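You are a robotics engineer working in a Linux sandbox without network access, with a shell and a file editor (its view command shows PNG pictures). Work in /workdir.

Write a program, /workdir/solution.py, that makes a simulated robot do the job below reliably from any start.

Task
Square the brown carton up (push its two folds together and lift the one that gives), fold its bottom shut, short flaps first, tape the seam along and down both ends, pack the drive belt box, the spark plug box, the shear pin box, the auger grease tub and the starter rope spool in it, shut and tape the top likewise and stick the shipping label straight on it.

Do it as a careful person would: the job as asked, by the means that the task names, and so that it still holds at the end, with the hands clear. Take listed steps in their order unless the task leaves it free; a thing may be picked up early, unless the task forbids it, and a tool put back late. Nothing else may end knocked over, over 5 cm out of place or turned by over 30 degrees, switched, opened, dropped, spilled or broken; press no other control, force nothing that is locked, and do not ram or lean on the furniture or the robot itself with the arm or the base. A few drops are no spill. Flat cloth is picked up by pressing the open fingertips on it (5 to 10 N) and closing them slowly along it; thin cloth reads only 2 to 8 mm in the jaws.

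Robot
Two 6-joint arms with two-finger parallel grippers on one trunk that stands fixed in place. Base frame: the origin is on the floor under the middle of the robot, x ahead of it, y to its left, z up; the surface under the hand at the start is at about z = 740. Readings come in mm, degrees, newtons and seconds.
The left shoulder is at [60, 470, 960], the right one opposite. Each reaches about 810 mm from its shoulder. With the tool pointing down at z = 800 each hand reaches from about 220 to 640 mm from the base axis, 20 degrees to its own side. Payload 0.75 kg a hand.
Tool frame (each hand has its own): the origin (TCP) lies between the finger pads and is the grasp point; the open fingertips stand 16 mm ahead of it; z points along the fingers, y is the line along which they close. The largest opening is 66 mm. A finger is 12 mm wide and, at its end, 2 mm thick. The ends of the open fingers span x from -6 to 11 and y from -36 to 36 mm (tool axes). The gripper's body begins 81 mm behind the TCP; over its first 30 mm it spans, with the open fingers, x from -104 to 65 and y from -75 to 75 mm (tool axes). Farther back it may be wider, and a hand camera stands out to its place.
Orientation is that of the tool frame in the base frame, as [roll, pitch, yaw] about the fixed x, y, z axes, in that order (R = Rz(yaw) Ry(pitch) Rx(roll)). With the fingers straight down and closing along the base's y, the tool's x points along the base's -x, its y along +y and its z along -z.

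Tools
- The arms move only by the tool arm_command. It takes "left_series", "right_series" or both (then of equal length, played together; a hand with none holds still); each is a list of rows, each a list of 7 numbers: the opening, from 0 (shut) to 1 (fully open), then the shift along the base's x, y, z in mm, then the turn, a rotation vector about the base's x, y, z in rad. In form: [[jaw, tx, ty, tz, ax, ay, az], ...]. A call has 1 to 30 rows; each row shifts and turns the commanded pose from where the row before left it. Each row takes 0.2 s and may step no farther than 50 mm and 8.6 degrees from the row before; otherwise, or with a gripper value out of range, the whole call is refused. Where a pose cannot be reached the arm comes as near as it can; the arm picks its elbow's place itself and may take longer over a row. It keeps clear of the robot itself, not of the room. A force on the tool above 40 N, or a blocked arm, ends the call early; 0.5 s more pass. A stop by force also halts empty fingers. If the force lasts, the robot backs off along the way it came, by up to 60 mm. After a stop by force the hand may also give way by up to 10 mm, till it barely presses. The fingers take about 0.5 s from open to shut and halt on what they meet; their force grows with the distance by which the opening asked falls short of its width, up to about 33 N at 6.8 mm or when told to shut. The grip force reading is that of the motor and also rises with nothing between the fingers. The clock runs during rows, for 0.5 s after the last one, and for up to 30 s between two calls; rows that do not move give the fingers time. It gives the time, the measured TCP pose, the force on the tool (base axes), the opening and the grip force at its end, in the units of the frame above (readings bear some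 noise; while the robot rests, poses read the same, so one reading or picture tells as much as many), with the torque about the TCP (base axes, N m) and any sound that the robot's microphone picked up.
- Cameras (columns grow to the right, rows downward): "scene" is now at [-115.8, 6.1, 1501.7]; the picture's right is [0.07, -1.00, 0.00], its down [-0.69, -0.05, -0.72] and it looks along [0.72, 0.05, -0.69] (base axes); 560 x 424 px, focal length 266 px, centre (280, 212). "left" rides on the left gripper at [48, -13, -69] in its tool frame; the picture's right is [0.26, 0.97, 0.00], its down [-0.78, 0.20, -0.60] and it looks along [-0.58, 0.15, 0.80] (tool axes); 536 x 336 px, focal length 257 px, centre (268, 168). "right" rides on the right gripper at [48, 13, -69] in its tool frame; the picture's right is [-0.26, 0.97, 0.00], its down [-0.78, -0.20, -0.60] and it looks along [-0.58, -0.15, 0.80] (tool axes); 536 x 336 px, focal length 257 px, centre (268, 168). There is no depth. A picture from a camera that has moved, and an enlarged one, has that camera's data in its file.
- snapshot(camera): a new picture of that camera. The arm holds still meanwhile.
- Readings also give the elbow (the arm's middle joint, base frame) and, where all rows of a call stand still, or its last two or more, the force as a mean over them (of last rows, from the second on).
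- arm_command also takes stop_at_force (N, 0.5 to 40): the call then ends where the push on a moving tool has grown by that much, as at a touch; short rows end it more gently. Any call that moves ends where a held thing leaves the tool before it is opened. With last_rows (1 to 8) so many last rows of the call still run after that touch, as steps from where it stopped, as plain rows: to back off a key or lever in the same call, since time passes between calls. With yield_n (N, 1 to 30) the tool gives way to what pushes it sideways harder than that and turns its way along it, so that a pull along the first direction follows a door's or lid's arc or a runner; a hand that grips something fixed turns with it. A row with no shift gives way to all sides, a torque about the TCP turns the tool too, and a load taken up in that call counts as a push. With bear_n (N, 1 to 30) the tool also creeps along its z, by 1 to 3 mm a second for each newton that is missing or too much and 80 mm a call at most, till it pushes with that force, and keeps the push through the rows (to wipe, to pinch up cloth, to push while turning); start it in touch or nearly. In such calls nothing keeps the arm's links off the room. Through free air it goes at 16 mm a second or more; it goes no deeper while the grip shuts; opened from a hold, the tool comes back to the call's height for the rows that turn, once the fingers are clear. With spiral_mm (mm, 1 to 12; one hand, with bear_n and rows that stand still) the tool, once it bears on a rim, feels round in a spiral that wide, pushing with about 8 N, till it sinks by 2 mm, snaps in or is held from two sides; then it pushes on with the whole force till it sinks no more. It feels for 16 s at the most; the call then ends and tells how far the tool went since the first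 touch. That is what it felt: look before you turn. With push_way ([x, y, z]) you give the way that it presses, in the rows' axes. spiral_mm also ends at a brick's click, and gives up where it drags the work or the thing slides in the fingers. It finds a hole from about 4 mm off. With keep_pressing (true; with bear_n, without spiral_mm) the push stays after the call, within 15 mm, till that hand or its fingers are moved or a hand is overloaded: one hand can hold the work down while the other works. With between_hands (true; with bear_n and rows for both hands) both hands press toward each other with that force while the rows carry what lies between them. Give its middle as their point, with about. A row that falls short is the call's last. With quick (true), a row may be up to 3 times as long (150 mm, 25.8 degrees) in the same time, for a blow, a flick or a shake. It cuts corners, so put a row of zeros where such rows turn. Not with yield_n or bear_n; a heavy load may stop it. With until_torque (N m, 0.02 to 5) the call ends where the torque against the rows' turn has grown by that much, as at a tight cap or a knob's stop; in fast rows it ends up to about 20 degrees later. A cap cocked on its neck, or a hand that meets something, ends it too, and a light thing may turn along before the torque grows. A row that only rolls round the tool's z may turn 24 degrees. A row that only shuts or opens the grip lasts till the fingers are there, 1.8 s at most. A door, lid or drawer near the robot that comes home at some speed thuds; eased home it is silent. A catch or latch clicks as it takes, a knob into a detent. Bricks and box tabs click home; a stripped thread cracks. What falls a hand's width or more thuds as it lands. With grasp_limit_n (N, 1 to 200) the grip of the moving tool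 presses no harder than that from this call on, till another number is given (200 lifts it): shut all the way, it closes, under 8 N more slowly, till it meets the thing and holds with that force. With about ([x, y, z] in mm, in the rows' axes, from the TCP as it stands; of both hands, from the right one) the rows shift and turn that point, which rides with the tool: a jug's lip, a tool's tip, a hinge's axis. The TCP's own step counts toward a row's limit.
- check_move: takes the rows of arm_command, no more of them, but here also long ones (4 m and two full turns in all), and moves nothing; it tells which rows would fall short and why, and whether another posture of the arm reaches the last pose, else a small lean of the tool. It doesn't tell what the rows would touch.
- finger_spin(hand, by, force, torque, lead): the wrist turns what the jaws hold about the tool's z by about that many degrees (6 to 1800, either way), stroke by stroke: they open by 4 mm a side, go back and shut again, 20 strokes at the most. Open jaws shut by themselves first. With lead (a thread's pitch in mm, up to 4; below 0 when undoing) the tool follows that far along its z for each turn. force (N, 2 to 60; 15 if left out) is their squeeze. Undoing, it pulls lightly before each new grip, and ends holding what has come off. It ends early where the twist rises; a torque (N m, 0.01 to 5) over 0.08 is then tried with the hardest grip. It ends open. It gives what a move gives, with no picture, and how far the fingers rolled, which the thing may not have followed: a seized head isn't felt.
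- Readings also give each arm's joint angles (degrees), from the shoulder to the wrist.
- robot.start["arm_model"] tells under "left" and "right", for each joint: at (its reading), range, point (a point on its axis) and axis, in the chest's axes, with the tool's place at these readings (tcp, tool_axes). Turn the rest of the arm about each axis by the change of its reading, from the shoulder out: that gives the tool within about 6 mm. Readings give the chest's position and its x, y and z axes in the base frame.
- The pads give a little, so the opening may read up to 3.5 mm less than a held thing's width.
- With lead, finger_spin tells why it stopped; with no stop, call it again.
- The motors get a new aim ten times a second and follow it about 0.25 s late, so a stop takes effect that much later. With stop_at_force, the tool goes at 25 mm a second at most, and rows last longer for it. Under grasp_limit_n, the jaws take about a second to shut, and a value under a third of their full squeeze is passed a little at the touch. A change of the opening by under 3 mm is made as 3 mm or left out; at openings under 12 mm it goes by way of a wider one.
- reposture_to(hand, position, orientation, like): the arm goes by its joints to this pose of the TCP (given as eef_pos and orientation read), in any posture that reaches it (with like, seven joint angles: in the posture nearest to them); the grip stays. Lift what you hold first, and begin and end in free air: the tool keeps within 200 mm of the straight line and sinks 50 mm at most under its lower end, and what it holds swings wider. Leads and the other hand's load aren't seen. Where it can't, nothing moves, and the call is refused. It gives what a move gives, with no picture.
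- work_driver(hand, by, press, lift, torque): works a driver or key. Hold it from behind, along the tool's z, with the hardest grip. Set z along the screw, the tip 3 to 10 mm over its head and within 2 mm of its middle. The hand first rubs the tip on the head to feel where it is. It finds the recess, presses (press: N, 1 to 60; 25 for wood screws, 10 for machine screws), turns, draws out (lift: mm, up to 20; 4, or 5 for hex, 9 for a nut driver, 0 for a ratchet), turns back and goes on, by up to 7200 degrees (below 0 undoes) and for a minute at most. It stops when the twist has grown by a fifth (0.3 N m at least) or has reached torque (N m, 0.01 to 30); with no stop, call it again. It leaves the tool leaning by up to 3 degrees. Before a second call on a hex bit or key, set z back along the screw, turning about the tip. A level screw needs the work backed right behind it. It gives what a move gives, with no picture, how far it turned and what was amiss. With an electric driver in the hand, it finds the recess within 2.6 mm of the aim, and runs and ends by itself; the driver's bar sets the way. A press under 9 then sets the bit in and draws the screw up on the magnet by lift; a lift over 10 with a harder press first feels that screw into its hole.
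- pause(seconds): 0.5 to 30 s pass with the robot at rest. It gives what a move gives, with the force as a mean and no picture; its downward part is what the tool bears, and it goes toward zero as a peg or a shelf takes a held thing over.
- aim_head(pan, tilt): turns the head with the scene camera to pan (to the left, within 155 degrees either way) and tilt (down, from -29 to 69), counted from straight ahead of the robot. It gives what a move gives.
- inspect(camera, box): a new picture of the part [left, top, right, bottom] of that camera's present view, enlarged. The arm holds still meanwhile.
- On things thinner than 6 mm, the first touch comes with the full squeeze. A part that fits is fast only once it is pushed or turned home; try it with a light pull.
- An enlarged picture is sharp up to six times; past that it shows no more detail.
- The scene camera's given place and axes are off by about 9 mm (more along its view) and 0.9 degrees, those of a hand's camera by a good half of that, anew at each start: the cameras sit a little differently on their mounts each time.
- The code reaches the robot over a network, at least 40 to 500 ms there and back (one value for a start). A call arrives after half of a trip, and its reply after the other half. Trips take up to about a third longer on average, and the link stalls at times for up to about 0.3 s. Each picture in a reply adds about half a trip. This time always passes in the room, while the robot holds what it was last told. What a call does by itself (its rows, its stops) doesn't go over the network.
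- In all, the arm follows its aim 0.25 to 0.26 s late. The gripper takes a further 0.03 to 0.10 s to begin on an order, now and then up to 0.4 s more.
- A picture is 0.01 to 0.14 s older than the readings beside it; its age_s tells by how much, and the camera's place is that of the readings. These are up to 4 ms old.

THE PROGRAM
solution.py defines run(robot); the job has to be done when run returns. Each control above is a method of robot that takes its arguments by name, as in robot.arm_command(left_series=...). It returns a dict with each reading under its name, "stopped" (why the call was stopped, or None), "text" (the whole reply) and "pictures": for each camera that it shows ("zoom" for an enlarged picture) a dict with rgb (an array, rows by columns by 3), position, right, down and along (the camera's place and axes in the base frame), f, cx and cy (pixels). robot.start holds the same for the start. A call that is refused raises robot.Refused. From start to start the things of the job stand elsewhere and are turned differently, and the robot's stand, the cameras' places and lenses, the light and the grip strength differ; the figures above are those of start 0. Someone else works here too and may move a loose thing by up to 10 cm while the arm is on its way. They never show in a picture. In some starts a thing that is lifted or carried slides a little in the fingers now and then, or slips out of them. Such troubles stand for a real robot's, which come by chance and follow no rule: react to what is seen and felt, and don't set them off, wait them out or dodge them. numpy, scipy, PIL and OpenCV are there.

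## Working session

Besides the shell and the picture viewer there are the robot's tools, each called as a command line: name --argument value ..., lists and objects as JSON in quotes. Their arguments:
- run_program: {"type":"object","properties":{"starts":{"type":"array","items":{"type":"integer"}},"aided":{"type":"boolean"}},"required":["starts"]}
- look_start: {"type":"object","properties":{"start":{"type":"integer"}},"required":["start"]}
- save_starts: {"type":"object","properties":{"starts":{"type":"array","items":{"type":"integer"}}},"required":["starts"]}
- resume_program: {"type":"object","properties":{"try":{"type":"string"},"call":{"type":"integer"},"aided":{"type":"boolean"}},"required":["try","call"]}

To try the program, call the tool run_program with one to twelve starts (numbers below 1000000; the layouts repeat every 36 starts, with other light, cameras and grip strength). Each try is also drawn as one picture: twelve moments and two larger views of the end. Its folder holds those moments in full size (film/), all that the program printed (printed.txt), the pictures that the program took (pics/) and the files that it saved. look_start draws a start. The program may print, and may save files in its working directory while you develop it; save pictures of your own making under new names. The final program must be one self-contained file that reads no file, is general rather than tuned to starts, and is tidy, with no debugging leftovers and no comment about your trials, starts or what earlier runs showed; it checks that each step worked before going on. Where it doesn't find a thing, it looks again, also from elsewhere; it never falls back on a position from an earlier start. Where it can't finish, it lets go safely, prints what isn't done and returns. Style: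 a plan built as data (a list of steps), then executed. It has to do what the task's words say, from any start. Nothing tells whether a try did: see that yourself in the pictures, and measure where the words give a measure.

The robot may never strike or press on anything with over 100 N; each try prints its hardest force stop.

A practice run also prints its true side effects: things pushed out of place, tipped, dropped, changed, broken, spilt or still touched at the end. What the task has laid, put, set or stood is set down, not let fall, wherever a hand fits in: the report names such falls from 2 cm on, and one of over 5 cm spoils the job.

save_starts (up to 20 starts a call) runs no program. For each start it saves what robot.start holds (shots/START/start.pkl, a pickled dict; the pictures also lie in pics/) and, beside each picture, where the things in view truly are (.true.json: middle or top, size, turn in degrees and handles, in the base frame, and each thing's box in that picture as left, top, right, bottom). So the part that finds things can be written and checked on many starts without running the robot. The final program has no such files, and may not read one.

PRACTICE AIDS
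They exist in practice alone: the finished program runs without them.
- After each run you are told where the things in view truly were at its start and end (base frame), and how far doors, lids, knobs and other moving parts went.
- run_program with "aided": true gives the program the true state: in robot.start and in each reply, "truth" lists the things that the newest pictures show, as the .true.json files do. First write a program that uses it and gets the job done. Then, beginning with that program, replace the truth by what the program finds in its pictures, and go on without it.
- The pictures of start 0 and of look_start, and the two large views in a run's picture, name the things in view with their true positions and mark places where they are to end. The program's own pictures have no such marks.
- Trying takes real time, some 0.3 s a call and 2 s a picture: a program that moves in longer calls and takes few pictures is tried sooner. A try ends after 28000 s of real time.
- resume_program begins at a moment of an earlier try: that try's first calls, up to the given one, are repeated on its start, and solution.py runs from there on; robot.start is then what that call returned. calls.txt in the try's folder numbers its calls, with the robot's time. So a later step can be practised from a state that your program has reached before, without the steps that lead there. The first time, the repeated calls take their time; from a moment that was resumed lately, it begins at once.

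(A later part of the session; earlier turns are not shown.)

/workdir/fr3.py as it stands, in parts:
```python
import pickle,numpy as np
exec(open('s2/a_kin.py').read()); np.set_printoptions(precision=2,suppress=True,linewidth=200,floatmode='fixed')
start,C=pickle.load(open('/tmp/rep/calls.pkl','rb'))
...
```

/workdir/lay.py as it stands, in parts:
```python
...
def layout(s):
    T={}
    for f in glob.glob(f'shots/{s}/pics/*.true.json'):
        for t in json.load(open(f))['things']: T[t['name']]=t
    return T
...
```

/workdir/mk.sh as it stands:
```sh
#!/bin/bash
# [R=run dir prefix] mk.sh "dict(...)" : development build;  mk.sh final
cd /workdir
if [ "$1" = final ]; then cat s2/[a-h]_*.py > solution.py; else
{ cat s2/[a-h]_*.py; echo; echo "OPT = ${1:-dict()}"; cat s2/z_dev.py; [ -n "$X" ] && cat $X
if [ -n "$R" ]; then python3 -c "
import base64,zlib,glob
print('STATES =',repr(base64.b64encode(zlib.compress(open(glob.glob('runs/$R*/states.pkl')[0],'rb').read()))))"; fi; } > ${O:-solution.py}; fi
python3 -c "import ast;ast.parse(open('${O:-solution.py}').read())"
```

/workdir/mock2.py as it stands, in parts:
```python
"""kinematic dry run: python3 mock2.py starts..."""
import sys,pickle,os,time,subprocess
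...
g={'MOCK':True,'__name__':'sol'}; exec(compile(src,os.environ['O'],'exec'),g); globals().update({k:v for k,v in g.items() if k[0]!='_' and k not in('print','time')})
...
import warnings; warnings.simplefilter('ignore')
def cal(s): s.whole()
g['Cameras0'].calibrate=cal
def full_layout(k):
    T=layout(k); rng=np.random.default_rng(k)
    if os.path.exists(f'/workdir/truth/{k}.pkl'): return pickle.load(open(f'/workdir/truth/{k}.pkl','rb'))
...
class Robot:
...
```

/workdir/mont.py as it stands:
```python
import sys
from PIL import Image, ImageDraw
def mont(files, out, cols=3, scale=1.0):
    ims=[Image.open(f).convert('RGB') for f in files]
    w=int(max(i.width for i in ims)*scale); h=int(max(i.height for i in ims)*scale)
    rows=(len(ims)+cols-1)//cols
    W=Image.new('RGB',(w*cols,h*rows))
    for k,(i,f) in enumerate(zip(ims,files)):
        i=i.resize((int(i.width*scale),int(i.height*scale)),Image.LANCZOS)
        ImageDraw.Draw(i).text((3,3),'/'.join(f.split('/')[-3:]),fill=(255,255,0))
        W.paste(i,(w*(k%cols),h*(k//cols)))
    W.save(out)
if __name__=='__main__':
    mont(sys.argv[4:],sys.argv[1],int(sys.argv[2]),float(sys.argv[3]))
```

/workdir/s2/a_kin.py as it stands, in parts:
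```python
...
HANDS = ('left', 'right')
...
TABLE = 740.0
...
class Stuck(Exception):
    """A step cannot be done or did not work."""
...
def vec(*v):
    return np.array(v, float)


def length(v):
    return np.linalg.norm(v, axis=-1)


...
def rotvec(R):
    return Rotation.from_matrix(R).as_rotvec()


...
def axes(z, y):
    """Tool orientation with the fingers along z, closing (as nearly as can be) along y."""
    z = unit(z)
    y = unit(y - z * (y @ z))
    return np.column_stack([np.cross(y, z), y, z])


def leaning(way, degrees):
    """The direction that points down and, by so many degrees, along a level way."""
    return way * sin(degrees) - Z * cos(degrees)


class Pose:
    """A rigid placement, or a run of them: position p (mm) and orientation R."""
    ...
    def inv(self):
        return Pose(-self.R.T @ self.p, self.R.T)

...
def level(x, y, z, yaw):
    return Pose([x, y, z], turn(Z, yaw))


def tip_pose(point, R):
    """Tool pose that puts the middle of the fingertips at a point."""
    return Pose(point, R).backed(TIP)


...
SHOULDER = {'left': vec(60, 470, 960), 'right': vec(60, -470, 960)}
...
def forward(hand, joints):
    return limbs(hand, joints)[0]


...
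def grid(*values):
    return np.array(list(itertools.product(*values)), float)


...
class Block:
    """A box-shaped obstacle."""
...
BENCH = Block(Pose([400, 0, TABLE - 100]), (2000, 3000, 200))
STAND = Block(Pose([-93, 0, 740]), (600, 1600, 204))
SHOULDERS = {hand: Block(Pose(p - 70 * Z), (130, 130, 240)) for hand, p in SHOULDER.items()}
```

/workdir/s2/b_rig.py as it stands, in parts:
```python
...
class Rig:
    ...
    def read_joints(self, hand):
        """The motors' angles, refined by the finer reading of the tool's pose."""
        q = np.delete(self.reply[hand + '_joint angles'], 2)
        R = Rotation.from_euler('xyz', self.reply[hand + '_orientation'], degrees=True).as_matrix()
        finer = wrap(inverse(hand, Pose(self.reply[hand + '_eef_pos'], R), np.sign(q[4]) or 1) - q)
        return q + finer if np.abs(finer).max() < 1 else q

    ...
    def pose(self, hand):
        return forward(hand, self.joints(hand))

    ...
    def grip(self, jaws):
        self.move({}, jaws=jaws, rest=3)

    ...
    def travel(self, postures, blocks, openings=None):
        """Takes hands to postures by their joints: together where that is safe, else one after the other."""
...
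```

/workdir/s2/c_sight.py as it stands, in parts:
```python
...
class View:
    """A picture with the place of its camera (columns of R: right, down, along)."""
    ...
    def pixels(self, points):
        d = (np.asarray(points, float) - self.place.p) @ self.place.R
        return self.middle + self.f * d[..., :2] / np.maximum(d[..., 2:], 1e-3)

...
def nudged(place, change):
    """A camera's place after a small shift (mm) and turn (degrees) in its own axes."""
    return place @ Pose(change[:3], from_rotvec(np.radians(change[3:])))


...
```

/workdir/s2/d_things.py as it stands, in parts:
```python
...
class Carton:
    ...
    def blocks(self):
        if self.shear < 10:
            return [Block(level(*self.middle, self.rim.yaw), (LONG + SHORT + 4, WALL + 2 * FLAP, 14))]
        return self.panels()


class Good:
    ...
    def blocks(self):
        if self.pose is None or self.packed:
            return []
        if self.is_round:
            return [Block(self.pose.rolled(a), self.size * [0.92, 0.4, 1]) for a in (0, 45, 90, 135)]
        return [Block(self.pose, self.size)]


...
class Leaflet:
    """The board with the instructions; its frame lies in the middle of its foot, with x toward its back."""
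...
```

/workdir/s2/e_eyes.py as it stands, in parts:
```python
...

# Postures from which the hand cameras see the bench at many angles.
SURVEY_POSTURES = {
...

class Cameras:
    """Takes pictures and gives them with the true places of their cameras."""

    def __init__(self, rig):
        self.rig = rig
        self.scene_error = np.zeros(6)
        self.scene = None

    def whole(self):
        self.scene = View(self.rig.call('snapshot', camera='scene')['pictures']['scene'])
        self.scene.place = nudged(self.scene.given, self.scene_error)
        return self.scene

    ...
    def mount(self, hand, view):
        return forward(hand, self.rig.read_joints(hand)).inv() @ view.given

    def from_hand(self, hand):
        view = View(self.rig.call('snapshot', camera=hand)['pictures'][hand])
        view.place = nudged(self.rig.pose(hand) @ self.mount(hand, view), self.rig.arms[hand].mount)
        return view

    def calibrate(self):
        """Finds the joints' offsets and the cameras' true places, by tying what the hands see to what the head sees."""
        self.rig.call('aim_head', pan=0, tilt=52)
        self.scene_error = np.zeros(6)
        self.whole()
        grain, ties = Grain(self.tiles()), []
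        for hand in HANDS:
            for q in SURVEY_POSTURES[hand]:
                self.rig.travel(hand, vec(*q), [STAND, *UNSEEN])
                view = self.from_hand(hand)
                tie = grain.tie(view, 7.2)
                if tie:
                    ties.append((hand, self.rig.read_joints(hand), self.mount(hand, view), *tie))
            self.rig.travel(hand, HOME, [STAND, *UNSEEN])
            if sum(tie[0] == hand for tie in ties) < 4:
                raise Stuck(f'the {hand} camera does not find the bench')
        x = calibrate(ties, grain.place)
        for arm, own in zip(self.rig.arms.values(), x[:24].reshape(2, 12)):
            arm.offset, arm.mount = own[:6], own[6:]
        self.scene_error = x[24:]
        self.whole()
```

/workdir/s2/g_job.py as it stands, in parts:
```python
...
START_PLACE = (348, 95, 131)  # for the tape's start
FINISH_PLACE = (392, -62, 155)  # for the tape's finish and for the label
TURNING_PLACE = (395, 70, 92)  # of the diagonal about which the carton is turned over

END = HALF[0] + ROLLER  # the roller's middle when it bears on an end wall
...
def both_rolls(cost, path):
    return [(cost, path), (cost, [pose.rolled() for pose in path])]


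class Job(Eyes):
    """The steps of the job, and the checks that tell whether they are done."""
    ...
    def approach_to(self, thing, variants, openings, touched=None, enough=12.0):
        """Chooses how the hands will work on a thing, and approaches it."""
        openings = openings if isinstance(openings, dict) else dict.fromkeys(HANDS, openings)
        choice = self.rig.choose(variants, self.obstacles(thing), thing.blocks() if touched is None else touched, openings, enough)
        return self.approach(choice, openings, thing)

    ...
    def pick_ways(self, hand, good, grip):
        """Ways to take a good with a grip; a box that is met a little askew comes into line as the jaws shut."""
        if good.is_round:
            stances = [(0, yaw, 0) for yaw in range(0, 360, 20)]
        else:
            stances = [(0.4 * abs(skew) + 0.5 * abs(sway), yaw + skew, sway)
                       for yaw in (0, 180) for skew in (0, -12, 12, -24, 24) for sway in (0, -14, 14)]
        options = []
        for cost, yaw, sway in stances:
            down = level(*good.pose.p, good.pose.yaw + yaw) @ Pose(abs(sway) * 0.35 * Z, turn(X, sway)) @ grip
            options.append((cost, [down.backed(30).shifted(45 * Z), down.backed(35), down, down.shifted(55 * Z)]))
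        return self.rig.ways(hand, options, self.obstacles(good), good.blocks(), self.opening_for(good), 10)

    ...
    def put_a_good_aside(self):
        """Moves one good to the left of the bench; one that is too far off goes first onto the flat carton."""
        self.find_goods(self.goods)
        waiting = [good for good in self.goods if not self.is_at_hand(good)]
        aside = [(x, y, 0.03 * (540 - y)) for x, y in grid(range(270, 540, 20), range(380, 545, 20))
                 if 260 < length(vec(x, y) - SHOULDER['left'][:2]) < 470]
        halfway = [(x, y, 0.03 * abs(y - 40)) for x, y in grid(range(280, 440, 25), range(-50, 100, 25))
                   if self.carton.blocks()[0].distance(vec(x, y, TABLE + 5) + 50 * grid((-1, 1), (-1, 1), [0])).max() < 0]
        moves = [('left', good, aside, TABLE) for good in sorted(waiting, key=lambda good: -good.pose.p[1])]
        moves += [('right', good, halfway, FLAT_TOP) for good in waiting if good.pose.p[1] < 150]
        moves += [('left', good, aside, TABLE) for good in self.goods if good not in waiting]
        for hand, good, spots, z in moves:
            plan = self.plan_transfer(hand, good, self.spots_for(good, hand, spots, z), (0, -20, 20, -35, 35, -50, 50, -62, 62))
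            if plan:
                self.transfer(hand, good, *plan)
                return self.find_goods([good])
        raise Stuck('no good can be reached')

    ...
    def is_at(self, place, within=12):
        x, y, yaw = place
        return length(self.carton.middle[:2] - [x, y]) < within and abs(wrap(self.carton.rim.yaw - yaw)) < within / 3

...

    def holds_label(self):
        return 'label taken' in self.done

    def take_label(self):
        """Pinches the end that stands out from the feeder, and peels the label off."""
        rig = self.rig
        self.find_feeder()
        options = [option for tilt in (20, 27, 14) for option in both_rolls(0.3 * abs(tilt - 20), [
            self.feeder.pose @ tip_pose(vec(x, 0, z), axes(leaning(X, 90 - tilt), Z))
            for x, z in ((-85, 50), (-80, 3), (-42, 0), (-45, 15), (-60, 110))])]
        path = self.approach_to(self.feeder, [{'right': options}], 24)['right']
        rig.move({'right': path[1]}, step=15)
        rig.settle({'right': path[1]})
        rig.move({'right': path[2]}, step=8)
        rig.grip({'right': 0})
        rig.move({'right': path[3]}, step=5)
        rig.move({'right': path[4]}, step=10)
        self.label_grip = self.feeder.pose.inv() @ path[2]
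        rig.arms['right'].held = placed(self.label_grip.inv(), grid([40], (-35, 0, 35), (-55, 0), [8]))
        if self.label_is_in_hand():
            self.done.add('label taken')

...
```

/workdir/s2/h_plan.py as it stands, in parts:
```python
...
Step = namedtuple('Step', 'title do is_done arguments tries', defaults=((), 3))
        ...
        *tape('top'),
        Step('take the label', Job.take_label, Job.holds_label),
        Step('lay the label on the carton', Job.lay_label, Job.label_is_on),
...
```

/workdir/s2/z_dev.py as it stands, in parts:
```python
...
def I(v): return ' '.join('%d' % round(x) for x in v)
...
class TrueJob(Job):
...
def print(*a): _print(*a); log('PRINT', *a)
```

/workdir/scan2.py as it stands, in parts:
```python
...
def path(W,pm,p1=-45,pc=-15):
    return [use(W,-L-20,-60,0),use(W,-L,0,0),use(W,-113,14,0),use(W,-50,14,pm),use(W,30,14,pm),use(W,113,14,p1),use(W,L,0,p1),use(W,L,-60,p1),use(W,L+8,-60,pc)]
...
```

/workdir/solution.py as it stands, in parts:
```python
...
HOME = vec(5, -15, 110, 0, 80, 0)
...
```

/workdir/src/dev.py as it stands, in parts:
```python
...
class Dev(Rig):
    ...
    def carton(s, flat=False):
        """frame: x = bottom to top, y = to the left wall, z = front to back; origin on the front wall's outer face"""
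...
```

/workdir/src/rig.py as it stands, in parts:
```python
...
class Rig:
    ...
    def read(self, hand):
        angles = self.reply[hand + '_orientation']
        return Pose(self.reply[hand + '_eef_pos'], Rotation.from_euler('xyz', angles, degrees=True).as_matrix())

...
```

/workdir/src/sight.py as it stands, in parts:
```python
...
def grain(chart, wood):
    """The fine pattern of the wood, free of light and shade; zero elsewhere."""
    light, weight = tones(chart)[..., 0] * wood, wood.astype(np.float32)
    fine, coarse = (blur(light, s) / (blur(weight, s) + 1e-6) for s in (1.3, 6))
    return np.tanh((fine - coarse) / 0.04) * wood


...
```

```bash
cd /workdir; python3 - <<'E'
p='s2/e_eyes.py'; s=open(p).read()
old=s[s.index("# Postures from which"):s.index("class Cameras")]
new='''# Postures, left and right, from which the hand cameras see the bench at many angles.
SURVEY_POSTURES = [((63, 39, 61, -49, 89, -150), (34, -5, 92, 16, 88, 63)),
                   ((55, 33, 48, -28, 78, -123), (22, -7, 111, 10, 53, 129)),
                   ((51, -3, 132, -80, 36, -44), (50, 31, 61, -16, 62, 150)),
                   ((24, 16, 80, 21, 75, 12), (60, 17, 78, 10, 67, 105)),
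                   ((32, 21, 72, -2, 76, 96), (46, 51, 37, 40, 88, 22)),
                   ((7, 14, 104, 45, 71, 95), (72, 19, 75, -33, 75, -78)),
                   ((39, 0, 110, -24, 51, 104), (54, 16, 97, -49, 32, -148)),
                   ((39, 39, 35, 25, 90, 129), (29, 10, 90, 26, 82, -30))]
UNSEEN = [STAND, Block(Pose([450, 0, 780]), (600, 1400, 80)), *Leaflet(Pose([590, 0, TABLE])).blocks()]


'''
s=s.replace(old,new)
old=s[s.index("        for hand in HANDS:\n            for q in SURVEY"):s.index("        x = calibrate(")]
new='''        for postures in SURVEY_POSTURES:
            self.rig.travel(dict(zip(HANDS, np.array(postures, float))), UNSEEN)
            for hand in HANDS:
                view = self.from_hand(hand)
                tie = grain.tie(view, 7.2)
                if tie:
                    ties.append((hand, self.rig.read_joints(hand), self.mount(hand, view), *tie))
        self.rig.travel(dict.fromkeys(HANDS, HOME), UNSEEN)
        if min(sum(tie[0] == hand for tie in ties) for hand in HANDS) < 4:
            raise Stuck('a hand camera does not find the bench')
'''
s=s.replace(old,new)
open(p,'w').write(s)
p='mock2.py'; s=open(p).read()
s=s.replace("def cal(s): s.whole()\n","""def cal(s):
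    for q in SURVEY_POSTURES: s.rig.travel(dict(zip(HANDS,np.array(q,float))),UNSEEN)
    s.rig.travel(dict.fromkeys(HANDS,HOME),UNSEEN); s.whole()
""")
open(p,'w').write(s)
E
export OMP_NUM_THREADS=1; python3 mock2.py 22; head -14 /tmp/mock/22/log.txt | cut -c1-150; grep '==' /tmp/mock/22/log.txt | cut -c1-100 | tail -1
(python3 mock2.py $(seq 0 17) > /tmp/m1.txt 2>&1 & python3 mock2.py $(seq 18 35) > /tmp/m2.txt 2>&1; wait); cat /tmp/m1.txt /tmp/m2.txt | tr '\n' ' ' | sed 's/-- /\n/g' | cut -c1-200
```

```text
-- 22
ALL DONE
   sim 975 real 12
== 0 look over the bench #0 t0 real 0
  #1 |l 356 444 1024 e 0 0 0 F 0 0 0 w66 |r 356 -444 1024 e 0 0 0 F 0 0 0 w66 
  #2 |l 436 90 964 e 0 0 0 F 0 0 0 w66 |r 318 -224 1073 e 0 0 0 F 0 0 0 w66 
  #3 |l 476 49 1049 e 0 0 0 F 0 0 0 w66 |r 418 -293 996 e 0 0 0 F 0 0 0 w66 
  #4 |l 408 239 947 e 0 0 0 F 0 0 0 w66 |r 486 -44 990 e 0 0 0 F 0 0 0 w66 
  #5 |l 462 209 1001 e 0 0 0 F 0 0 0 w66 |r 285 -11 1001 e 0 0 0 F 0 0 0 w66 
  #6 |l 491 209 991 e 0 0 0 F 0 0 0 w66 |r 366 46 948 e 0 0 0 F 0 0 0 w66 
  #7 |l 429 279 936 e 0 0 0 F 0 0 0 w66 |r 321 -33 1025 e 0 0 0 F 0 0 0 w66 
  #8 |l 427 261 967 e 0 0 0 F 0 0 0 w66 |r 456 -72 974 e 0 0 0 F 0 0 0 w66 
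  #9 |l 451 36 1050 e 0 0 0 F 0 0 0 w66 |r 367 -193 999 e 0 0 0 F 0 0 0 w66 
  #10 |l 356 444 1024 e 0 0 0 F 0 0 0 w66 |r 356 -444 1024 e 0 0 0 F 0 0 0 w66 
   carton 370 -5 746 m90 t2 up0.00 fl [0. 0. 0. 0.] far [0. 0. 0. 0.] leaflet 669 30 740 gun 516 -481 769 label 515 -275 815 ['562 139 -174', '374 417
== 1 make room for the carton #21 t43 real 0
  #22 |l 587 270 824 e 0 0 0 F 0 0 0 w66 
== 34 press the label on #380 t944 real 12

0 ALL DONE    sim 965 real 13 
1 ALL DONE    sim 1007 real 13 
2 ALL DONE    sim 985 real 16 
3 ALL DONE    sim 974 real 15 
4 NOT DONE make room for the carton    sim 295 real 16 
5 ALL DONE    sim 999 real 14 
6 ALL DONE    sim 964 real 11 
7 ALL DONE    sim 1005 real 16 
8 ALL DONE    sim 1014 real 13 
9 Trouble as I take the label: the hands cannot get there. NOT DONE take the label    sim 921 real 11 
10 ALL DONE    sim 959 real 11 
11 ALL DONE    sim 991 real 13 
12 ALL DONE    sim 987 real 11 
13 ALL DONE    sim 1013 real 11 
14 ALL DONE    sim 1007 real 12 
15 Trouble as I take the label: the hands cannot get there. NOT DONE take the label    sim 956 real 11 
16 ALL DONE    sim 1000 real 10 
17 Trouble as I take the label: the hands cannot get there. NOT DONE take the label    sim 911 real 9 
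18 NOT DONE make room for the carton    sim 302 real 24 
19 ALL DONE    sim 1037 real 16 
20 ALL DONE    sim 1004 real 14 
21 ALL DONE    sim 983 real 12 
22 ALL DONE    sim 975 real 11 
23 ALL DONE    sim 996 real 13 
24 ALL DONE    sim 965 real 13 
25 ALL DONE    sim 954 real 15 
26 ALL DONE    sim 1000 real 12 
27 Trouble as I take the label: the hands cannot get there. NOT DONE take the label    sim 953 real 11 
28 ALL DONE    sim 970 real 15 
29 ALL DONE    sim 1020 real 11 
30 ALL DONE    sim 1010 real 13 
31 ALL DONE    sim 966 real 10 
32 ALL DONE    sim 976 real 13 
33 ALL DONE    sim 1033 real 11 
34 ALL DONE    sim 1033 real 12 
35 NOT DONE make room for the carton    sim 335 real 12 
```

```bash
cd /workdir; grep '==' /tmp/mock/22/log.txt | awk '{n=$(NF-3); t=substr($(NF-2),2); if (NR>1) print p, t-pt, substr(n,2)-pn; p=$3" "$4" "$5" "$6; pt=t; pn=substr(n,2)}' | tr '\n' ';'; for k in 9 15 17 27; do echo; grep -E 'carton .*leaflet' /tmp/mock/$k/log.txt | sed 's/.*gun/gun/' | cut -c1-40; grep why /tmp/mock/$k/log.txt; done; for k in 4 18 35; do echo; grep -E 'carton .*leaflet' /tmp/mock/$k/log.txt; grep -B1 -A0 'w[0-9][0-9] $' /tmp/mock/$k/log.txt | awk '$5<775' | awk '{print $2,$3,$4}' | uniq | tr '\n' ';'; done
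```

```text
look over the bench 43 21;make room for the 75 34;draw the flat carton 14 7;square the carton up 38 22;stand it bottom up 25 10;slide the carton into 0 0;fold the short bottom 14 4;spread the long bottom 19 4;fold the short bottom 20 4;fold the long bottom 16 4;slide the carton into 17 6;take the tape gun 18 6;tape the bottom from 43 19;slide the carton into 18 6;tape the bottom to 56 24;put the tape gun 21 7;turn the carton over 67 29;slide the carton into 17 8;spread the long top 18 4;pack the drive belt 33 13;pack the spark plug 39 16;pack the shear pin 25 12;pack the auger grease 27 12;pack the starter rope 25 12;fold the short top 22 5;fold the long top 17 4;slide the carton into 16 6;take the tape gun 18 6;tape the top from 43 19;slide the carton into 18 6;tape the top to 57 24;put the tape gun 20 7;take the label #361 15 9;lay the label on 30 10;
gun 522 -461 769 label 584 -224 815 ['44
   why [[(-11.2, 'body block[376 -97 844] step 6/10 ball 18/48 [429 -145 844 10]')]]

gun 513 -454 769 label 587 -446 815 ['58
   why [[(-1.3, 'body block[399 -411 769] step 4/10 ball 20/48 [434 -378 806 10]')]]

gun 582 -394 769 label 653 -327 815 ['62
   why [[(-1.3, 'body block[471 -346 769] step 4/10 ball 16/48 [489 -362 806 10]')]]

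gun 520 -502 769 label 559 -314 815 ['59
   why [[(-0.2, 'body block[410 -452 769] step 4/10 ball 22/48 [411 -393 806 10]')]]

   carton 304 -151 746 m90 t2 up0.00 fl [0. 0. 0. 0.] far [0. 0. 0. 0.] leaflet None gun 516 -525 769 label 609 -373 815 ['598 80 106', '296 106 86', '365 388 153', '277 198 -98', '487 181 -157']
  ;|l 276 199;|l 368 540;|l 487 181;|l 470 540;|l 296 106;|l 490 440;
   carton 442 -86 746 m98 t2 up0.00 fl [0. 0. 0. 0.] far [0. 0. 0. 0.] leaflet 669 30 740 gun 517 -580 769 label 567 -380 815 ['271 302 99', '483 262 -173', '218 47 82', '596 -55 33', '365 240 125']
  ;|l 270 302;|l 450 540;|l 483 262;|l 450 440;|l 365 240;|l 330 480;|r 599 -54;|r 432 27;|l 430 25;|l 350 380;|l 450 540;|l 470 540;
   carton 420 -155 746 m90 t2 up0.00 fl [0. 0. 0. 0.] far [0. 0. 0. 0.] leaflet 669 30 740 gun 516 -627 769 label 565 -425 815 ['580 174 -174', '293 197 8', '373 73 25', '609 -118 -69', '542 256 88']
  ;|l 542 256;|l 450 540;|l 293 197;|l 330 540;|l 582 174;|l 368 440;|l 373 73;|l 510 440;|r 610 -117;|r 356 -24;|r 355 -25;
```

```bash
cd /workdir; cat > dbgp.py <<'E'
import sys,os
import mock2
from mock2 import *
J=g['Job']; pt=J.transfer
def noted(s,hand,good,grip,pick,put):
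    if not s.carton.stands: print('  ',hand,good.name[:9],I([*good.pose.p[:2],good.pose.yaw]),'->',I((put.path[-1]@grip.inv()).p[:2]),'lean %.0f'%np.degrees(np.arcsin(grip.R[0,2])),'score %.0f %.0f'%(pick.score,put.score))
    return pt(s,hand,good,grip,pick,put)
J.transfer=noted
g['OPT']['until']='draw the flat carton into reach'
for k in sys.argv[1:]:
    print(k); os.chdir('/workdir'); r=Robot(int(k)); os.makedirs(f'/tmp/mock/{k}',exist_ok=True); os.chdir(f'/tmp/mock/{k}'); open('log.txt','w').close(); g['run'](r)
E
export OMP_NUM_THREADS=1; python3 dbgp.py 4 18 35; python3 - <<'E'
import sys; sys.path.insert(0,'/workdir')
from lay import layout
import numpy as np
for k in range(36):
    T=layout(k); o=[]
    for n in ('drive belt box','spark plug box','shear pin box','auger grease tub','starter rope spool'):
        if n in T:
            x,y,_=T[n]['centre']; d=np.hypot(x-60,y-470)
            if d>600 or x<240: o.append(f"{n.split()[1]} {x:.0f},{y:.0f},{T[n]['yaw']:.0f} L{d:.0f} R{np.hypot(x-60,y+470):.0f}")
        else: o.append('no '+n)
    if o: print(k,'; '.join(o))
E
```

```text
4
   left auger gre 277 198 -98 -> 370 540 lean -20 score -9 -10
   left starter r 487 181 -157 -> 470 540 lean 0 score -9 -10
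   left spark plu 296 106 86 -> 490 440 lean 0 score -9 -7
   left spark plu 490 440 -4 -> 490 440 lean 0 score -10 -7
   left spark plu 490 440 -4 -> 490 440 lean 0 score -10 -7
   left spark plu 490 440 -4 -> 490 440 lean 0 score -10 -7
   left spark plu 490 440 -4 -> 490 440 lean 0 score -10 -7
   left spark plu 490 440 -4 -> 490 440 lean 0 score -10 -7
   left spark plu 490 440 -4 -> 490 440 lean 0 score -10 -7
   left spark plu 490 440 -4 -> 490 440 lean 0 score -10 -7
   left spark plu 490 440 -4 -> 490 440 lean 0 score -10 -7
   left spark plu 490 440 -4 -> 490 440 lean 0 score -10 -7
   left spark plu 490 440 -4 -> 490 440 lean 0 score -10 -7
   left spark plu 490 440 -4 -> 490 440 lean 0 score -10 -7
NOT DONE make room for the carton
18
   left drive bel 271 302 99 -> 450 540 lean 0 score -2 -10
   left spark plu 483 262 -173 -> 450 440 lean 0 score -9 -7
   left starter r 365 240 125 -> 330 480 lean 0 score -10 -7
   right auger gre 596 -55 33 -> 430 25 lean 35 score -5 -4
   left auger gre 430 25 53 -> 350 380 lean 0 score -8 -5
   left drive bel 450 540 10 -> 470 540 lean 0 score -10 -10
   left drive bel 470 540 10 -> 470 540 lean 0 score -10 -10
   left drive bel 470 540 10 -> 470 540 lean 0 score -10 -10
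   left drive bel 470 540 10 -> 470 540 lean 0 score -10 -10
   left drive bel 470 540 10 -> 470 540 lean 0 score -10 -10
   left drive bel 470 540 10 -> 470 540 lean 0 score -10 -10
   left drive bel 470 540 10 -> 470 540 lean 0 score -10 -10
   left drive bel 470 540 10 -> 470 540 lean 0 score -10 -10
   left drive bel 470 540 10 -> 470 540 lean 0 score -10 -10
NOT DONE make room for the carton
35
   left starter r 542 256 88 -> 450 540 lean 0 score -9 -10
   left spark plu 293 197 8 -> 330 540 lean 0 score -9 -9
   left drive bel 580 174 -174 -> 370 440 lean -20 score -8 -7
   left shear pin 373 73 25 -> 510 440 lean 0 score -4 -7
   right auger gre 609 -118 -69 -> 355 -25 lean 20 score -5 -7
   right auger gre 355 -25 56 -> 355 -25 lean 0 score -8 -6
   right auger gre 355 -25 56 -> 355 -25 lean 0 score -8 -6
   right auger gre 355 -25 56 -> 355 -25 lean 0 score -8 -6
   right auger gre 355 -25 56 -> 355 -25 lean 0 score -8 -6
   right auger gre 355 -25 56 -> 355 -25 lean 0 score -8 -6
   right auger gre 355 -25 56 -> 355 -25 lean 0 score -8 -6
   right auger gre 355 -25 56 -> 355 -25 lean 0 score -8 -6
   right auger gre 355 -25 56 -> 355 -25 lean 0 score -8 -6
   right auger gre 355 -25 56 -> 355 -25 lean 0 score -8 -6
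NOT DONE make room for the carton
0 grease 611,201,-91 L613 R868
1 belt 629,228,94 L618 R901; grease 603,82,-11 L667 R774
4 belt 598,80,106 L664 R769
5 grease 587,110,-40 L638 R784; rope 230,234,-158 L291 R724
7 belt 575,-54,-91 L735 R662; pin 568,87,-40 L636 R754
8 pin 620,128,-89 L656 R819; rope 526,68,-173 L615 R712
11 belt 654,187,-36 L658 R886; pin 666,321,45 L624 R996
13 grease 509,-67,106 L700 R603
14 pin 604,69,104 L676 R766
15 belt 580,-104,99 L775 R636
17 belt 622,79,-84 L685 R786
18 pin 218,47,82 L452 R541; grease 596,-55,33 L750 R678
19 belt 588,92,-31 L649 R771; grease 614,-78,52 L779 R679
20 grease 602,136,69 L637 R813
21 rope 222,149,144 L360 R640
22 belt 562,139,-174 L601 R789; grease 540,34,-16 L648 R696
23 grease 591,7,-153 L705 R714
24 rope 234,183,106 L336 R676
27 pin 629,82,-69 L689 R793; grease 594,-106,19 L785 R646
28 pin 232,370,-44 L199 R857
29 belt 589,136,-164 L626 R804; rope 574,-25,66 L714 R680
33 belt 637,226,-25 L626 R904; plug 531,76,99 L614 R721; grease 604,-40,20 L746 R693
34 belt 572,-156,-109 L809 R601; pin 578,28,19 L681 R719
35 grease 609,-118,-69 L804 R652
```

```bash
cd /workdir; grep -l check_move src/* old/* *.py 2>/dev/null; grep -n "STAND" src/*.py | head; grep -h -i "itself\|own body\|clear of" runs/*/log.txt runs/*/printed.txt 2>/dev/null | cut -c1-260 | sort | uniq -c | sort -rn | head -12; ls runs/078_start4/pics | head -20
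```

```text
000_left.json
000_left.png
000_right.json
000_right.png
000_scene.json
000_scene.png
005_scene.json
005_scene.png
006_zoom.json
006_zoom.png
007_zoom.json
007_zoom.png
008_zoom.json
008_zoom.png
009_zoom.json
009_zoom.png
010_zoom.json
010_zoom.png
011_zoom.json
011_zoom.png
```

View /workdir/shots/18/pics/000_scene.png

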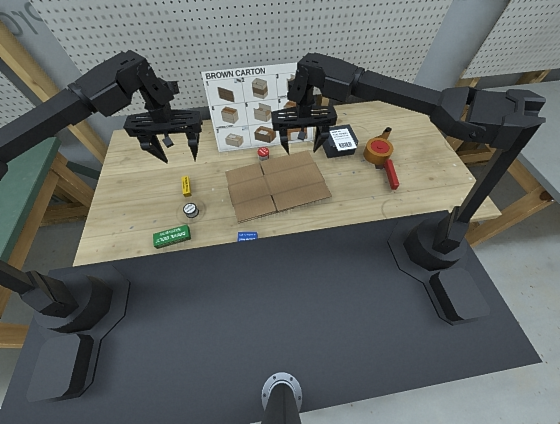

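```bash
cd /workdir; ls runs/077*/pics | grep -E 'left.png|right.png' | tr '\n' ' '; python3 mont.py v/a.png 4 0.6 $(ls runs/077*/pics/0[1-4]*_{left,right}.png)
```

```text
000_left.png 000_right.png 015_left.png 018_left.png 020_left.png 023_left.png 025_left.png 028_left.png 030_left.png 033_left.png 038_right.png 041_right.png 043_right.png 046_right.png 048_right.png 051_right.png 054_right.png 056_right.png 076_left.png 100_left.png 123_left.png 
```

View /workdir/v/a.png

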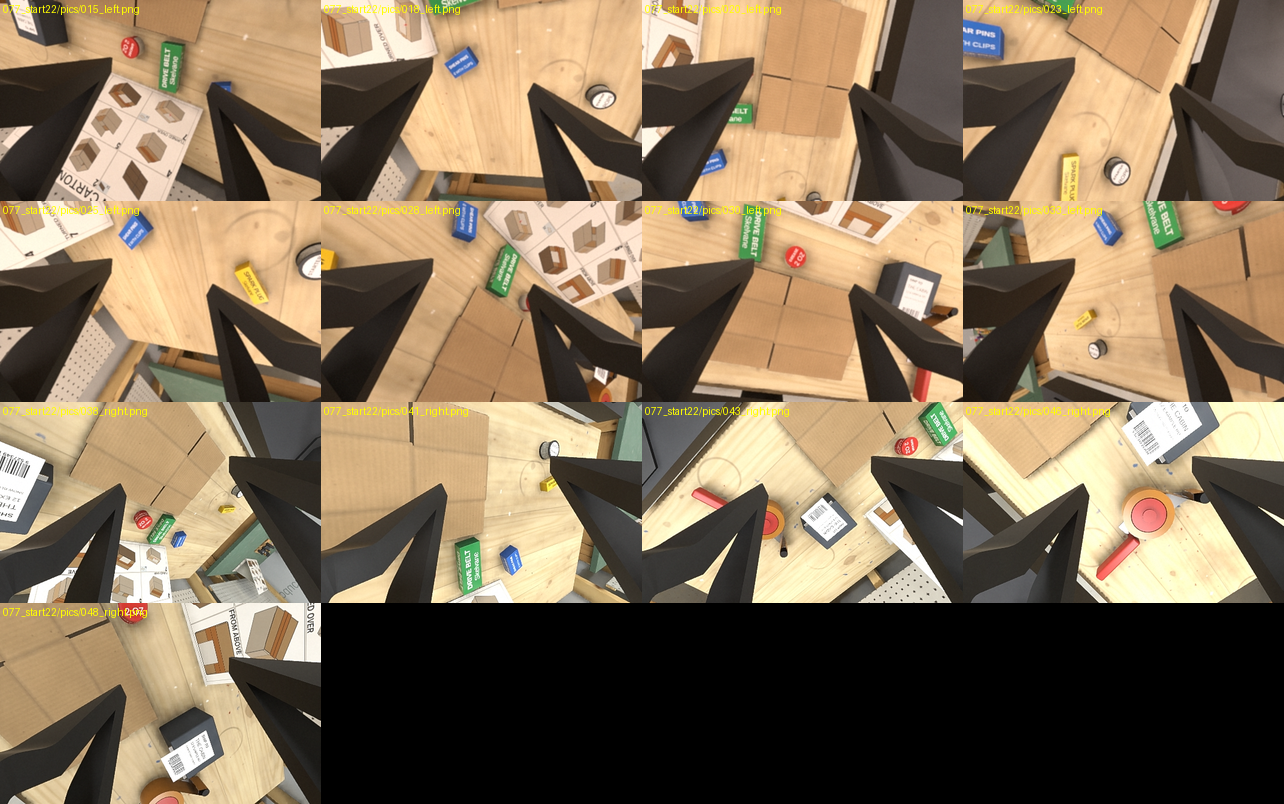

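```bash
cd /workdir; cat > stand.py <<'E'
import pickle,glob,json
for f in 'a_kin b_rig c_sight'.split(): exec(open(f's2/{f}.py').read())
d=glob.glob('runs/077*')[0]; H=pickle.load(open(d+'/hist.pkl','rb')); S=pickle.load(open(d+'/states.pkl','rb')); st=S[sorted(S)[1]]
def load(name):
    j=json.load(open(f'{d}/pics/{name}.json')); return j,cv2.imread(f'{d}/pics/{name}.png')[...,::-1]
j,_=load('020_left'); print(j)
snaps={h:[i for i,x in enumerate(H) if x[1]=='snapshot'] for h in HANDS}
names=sorted(n.split('/')[-1][:-4] for n in glob.glob(d+'/pics/*.png') if ('left' in n or 'right' in n) and '000_' not in n)
idx=[i for i,x in enumerate(H) if x[1]=='snapshot'][1:17]
out=[]
for name,i in zip(names,idx):
    if name[:3] not in('020','023','043','046'): continue
    h=name[4:]; j,rgb=load(name); r=[x[3] for x in H[:i+1] if h+'_eef_pos' in x[3]][-1]
    v=View(dict(rgb=rgb,f=j['f'],cx=j['cx'],cy=j['cy'],position=j['position'],right=j['right'],down=j['down'],along=j['along']))
    q=np.delete(r[h+'_joint angles'],2); a=st[3][h]; v.place=nudged(forward(h,q+a['offset'])@forward(h,q).inv()@v.given,a['mount']); print(name,v.place.p.round())
    im=cv2.resize(np.clip(255*(rgb/255.)**.6,0,255).astype(np.uint8),None,fx=1.5,fy=1.5)
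    for (x,z),c in (((177,833),(255,0,0)),((177,813),(0,255,0)),((200,740),(0,0,255))):
        P=vec(x,0,z)+np.arange(-600,600,12)[:,None]*Y; ok=(P-v.place.p)@v.place.R[:,2]>20
        for p in v.pixels(P[ok]): cv2.circle(im,tuple(int(t) for t in (p+.5)*1.5),1,c,-1)
    out.append(im)
cv2.imwrite('v/a.png',np.vstack([np.hstack(out[:2]),np.hstack(out[2:])])[...,::-1])
E
python3 stand.py
```

```text
{'position': [469.3, 34.3, 1145.8], 'right': [-0.9713, -0.1751, 0.1607], 'down': [-0.1485, 0.9751, 0.1647], 'along': [-0.1856, 0.1361, -0.9732], 'f': 257.0, 'cx': 268.0, 'cy': 168.0, 'age_s': 0.037}
020_left [ 476.   42. 1158.]
023_left [ 471.  315. 1042.]
043_right [ 287. -220. 1181.]
046_right [ 410. -273. 1093.]
```

View /workdir/v/a.png

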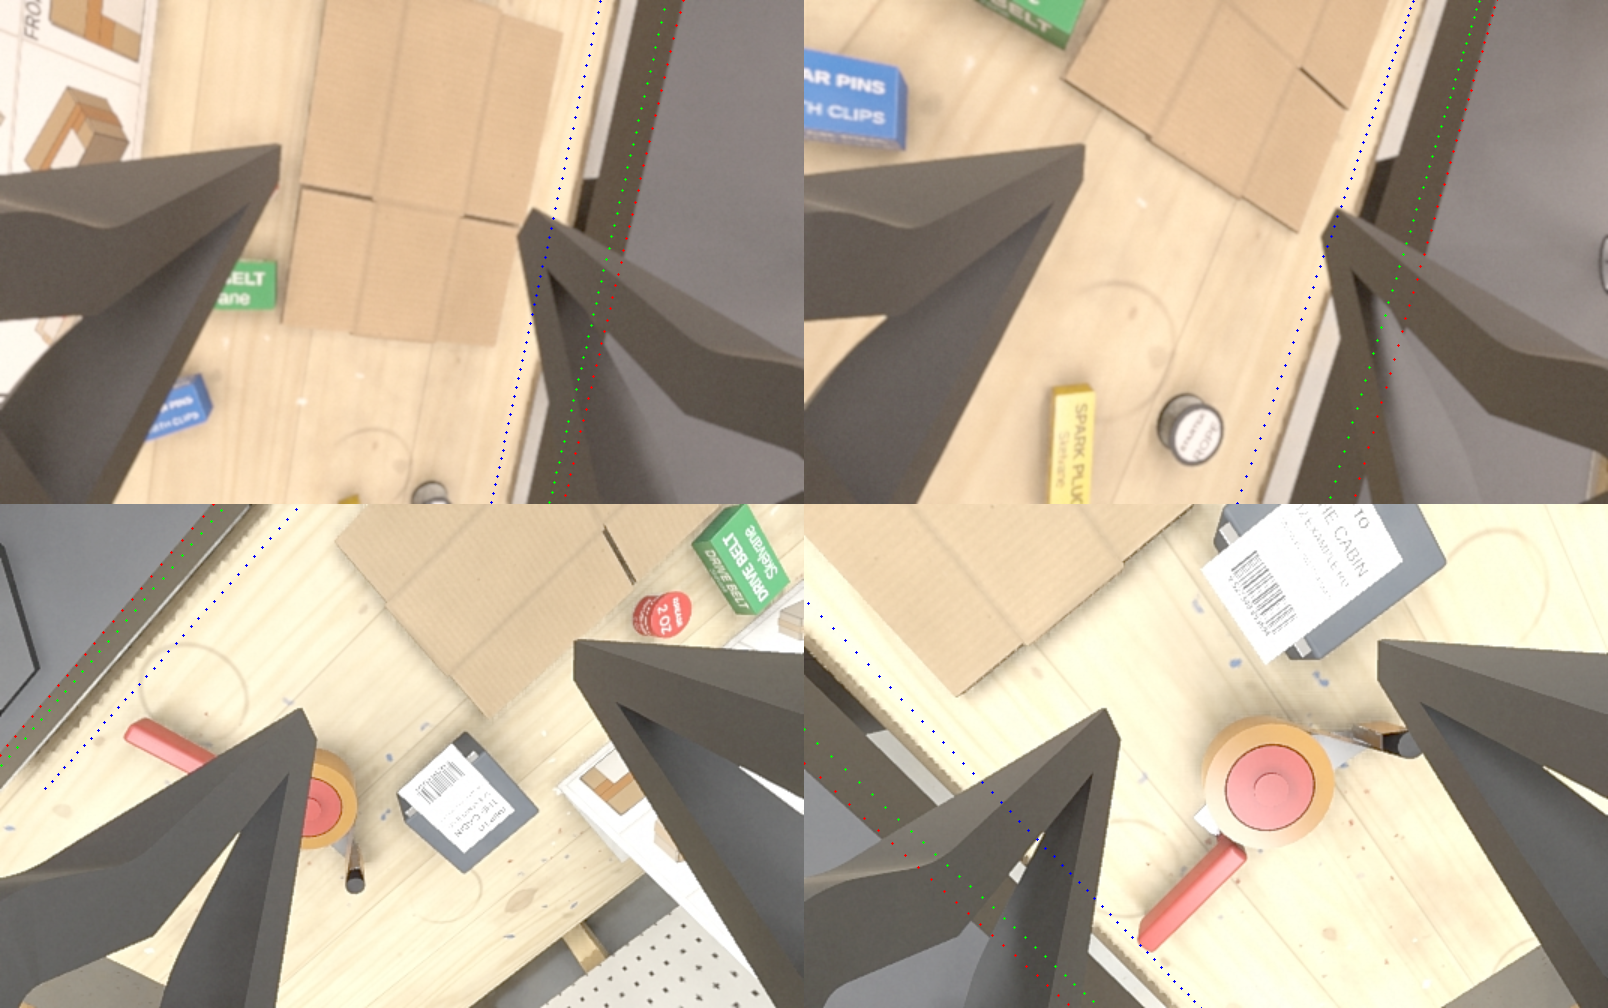

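```bash
cd /workdir; python3 - <<'E'
p='s2/a_kin.py'; s=open(p).read()
s=s.replace("STAND = Block(Pose([-93, 0, 740]), (600, 1600, 204))","STAND = Block(Pose([-113, 0, 740]), (600, 1600, 204))")
open(p,'w').write(s)
p='s2/g_job.py'; s=open(p).read()
s=s.replace("""            stances = [(0.4 * abs(skew) + 0.5 * abs(sway), yaw + skew, sway)
                       for yaw in (0, 180) for skew in (0, -12, 12, -24, 24) for sway in (0, -14, 14)]""","""            stances = [(0.4 * abs(skew) + 0.025 * sway ** 2, yaw + skew, sway)
                       for yaw in (0, 180) for skew in (0, -12, 12, -24, 24) for sway in (0, -12, 12, -22, 22)]""")
s=s.replace("abs(sway) * 0.35 * Z","abs(sway) * 0.27 * Z")
s=s.replace("""        aside = [(x, y, 0.03 * (540 - y)) for x, y in grid(range(270, 540, 20), range(380, 545, 20))
                 if 260 < length(vec(x, y) - SHOULDER['left'][:2]) < 470]""","""        aside = [(x, y, 0.04 * (545 - y) + 0.02 * abs(x - 430)) for x, y in grid(range(290, 600, 15), (360, 385, 430, 455, 480, 520, 545))]""")
s=s.replace("""        moves += [('left', good, aside, TABLE) for good in self.goods if good not in waiting]
""","")
s=s.replace("for good in waiting if good.pose.p[1] < 150]","for good in waiting if good.pose.p[0] > 470]")
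old=s[s.index("        options = [option for tilt in (20, 27, 14)"):s.index("        path = self.approach_to(self.feeder")]
new='''        options = [option for tilt in (20, 27, 14, 34) for skew in (0, -12, 12, -24, 24) for option in both_rolls(
            0.3 * abs(tilt - 20) + 0.3 * abs(skew),
            [self.feeder.pose @ level(-42, 0, 0, skew) @ tip_pose(vec(x, 0, z), axes(leaning(X, 90 - tilt), Z))
             for x, z in ((-43, 50), (-38, 3), (0, 0), (-3, 15), (-18, 110))])]
'''
s=s.replace(old,new)
open(p,'w').write(s)
E
export OMP_NUM_THREADS=1; python3 dbgp.py 4 18 35 33; python3 mock2.py 9 15 17 27 | tr '\n' ' '
```

```text
4
   left auger gre 277 198 -98 -> 425 545 lean 0 score -9 -9
   left starter r 487 181 -157 -> 530 545 lean 0 score -9 -7
   left spark plu 296 106 86 -> 305 545 lean 0 score -9 -7
   left drive bel 598 80 106 -> 515 430 lean 50 score -6 -2
18
   left drive bel 271 302 99 -> 425 545 lean 0 score -9 -9
   left spark plu 483 262 -173 -> 590 545 lean 0 score -9 -6
   left starter r 365 240 125 -> 290 545 lean 0 score -10 -7
   left shear pin 218 47 82 -> 425 430 lean -35 score 22 -5
   right auger gre 596 -55 33 -> 430 25 lean 35 score -5 -4
   left auger gre 430 25 53 -> 320 455 lean 0 score -8 -3
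35
   left starter r 542 256 88 -> 425 545 lean 0 score -9 -9
   left spark plu 293 197 8 -> 545 545 lean 0 score -9 -7
   left drive bel 580 174 -174 -> 425 430 lean -20 score -8 -5
   left shear pin 373 73 25 -> 305 545 lean 0 score -5 -7
   right auger gre 609 -118 -69 -> 355 -25 lean 20 score -5 -7
   left auger gre 355 -25 56 -> 560 455 lean 0 score -8 -3
33
   left starter r 400 287 -13 -> 425 545 lean 0 score -10 -9
   left drive bel 637 226 -25 -> 560 545 lean 20 score -9 -7
   left shear pin 322 157 86 -> 305 545 lean 0 score -9 -7
   left spark plu 531 76 99 -> 425 455 lean -35 score -4 -6
   right auger gre 604 -40 20 -> 405 25 lean 35 score -5 -2
   left auger gre 405 25 55 -> 545 430 lean 0 score -8 -3
-- 9 Trouble as I take the label: the hands cannot get there. NOT DONE take the label    sim 907 real 13 -- 15 ALL DONE    sim 1021 real 15 -- 17 ALL DONE    sim 975 real 16 -- 27 ALL DONE    sim 1037 real 14 
```

```bash
cd /workdir; python3 - <<'E'
p='s2/g_job.py'; s=open(p).read()
s=s.replace("FINISH_PLACE = (392, -62, 155)  # for the tape's finish and for the label\n","FINISH_PLACE = (392, -62, 155)  # for the tape's finish\nLABELLING_PLACE = (395, 10, 155)\n")
s=s.replace('''    def holds_label(self):''','''    def feeder_is_clear(self, *place):
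        return length((self.feeder.pose @ (-140 * X) - self.carton.middle)[:2]) > 235 or self.is_at(*place)

    def holds_label(self):''')
open(p,'w').write(s)
p='s2/h_plan.py'; s=open(p).read()
s=s.replace("""        Step('take the label',""","""        Step('slide the carton clear of the feeder', Job.slide_to, Job.feeder_is_clear, (LABELLING_PLACE, 20)),
        Step('take the label',""")
open(p,'w').write(s)
E
export OMP_NUM_THREADS=1; (python3 mock2.py $(seq 0 17) > /tmp/m1.txt 2>&1 & python3 mock2.py $(seq 18 35) > /tmp/m2.txt 2>&1; wait); cat /tmp/m1.txt /tmp/m2.txt | tr '\n' ' ' | sed 's/-- /\n/g' | cut -c1-200 | grep -v '^[0-9]* ALL DONE'; grep -A3 'clear of the feeder' /tmp/mock/9/log.txt | head -3;  grep -A1 '== .*label' /tmp/mock/9/log.txt
cat > x_probe.py <<'E'
run0 = run
def run(robot):
    job = TrueJob(robot); r = job.rig; P = r.pose('left'); out = []
    for x in (270, 250, 235, 220, 205):
        for name, R, z in (('cx', axes(-Z, -X), 750), ('cy', axes(-Z, Y), 750), ('low', axes(leaning(-Y, 60), X), 790)):
            G = tip_pose(vec(x, 100, z), R); w = rotvec(G.R @ P.R.T)
            try: t = robot.check_move(left_series=[[0.8, *(G.p + 150 * Z - P.p), *w], [0.8, 0, 0, -150, 0, 0, 0]])['text']
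            except Exception as e: t = repr(e)
            out.append(f'{x} {name} {t[:300]}')
    open('probe.txt', 'w').write('\n'.join(out))
    run0(robot)
E
X=x_probe.py ./mk.sh "dict()"
```

```text
== 32 slide the carton clear of the feeder #370 t907 real 10
   choice {'left': (12, -9, '49 18 133 145 32 19'), 'right': (12, -11, '15 37 87 48 70 -118')}
  #371 |l 315 77 849 e 0 0 0 F 0 0 0 w66 |r 469 -201 849 e 0 0 0 F 0 0 0 w66 
== 33 take the label #376 t923 real 10
   choice {'right': (12, -7, '52 33 110 -99 58 -129')}
--
== 34 lay the label on the carton #386 t941 real 11
   choice {'right': (12, -3, '43 20 112 117 36 -45')}
--
== 35 press the label on #395 t968 real 11
   choice {'left': (12, -8, '54 33 71 -8 63 32')}
```

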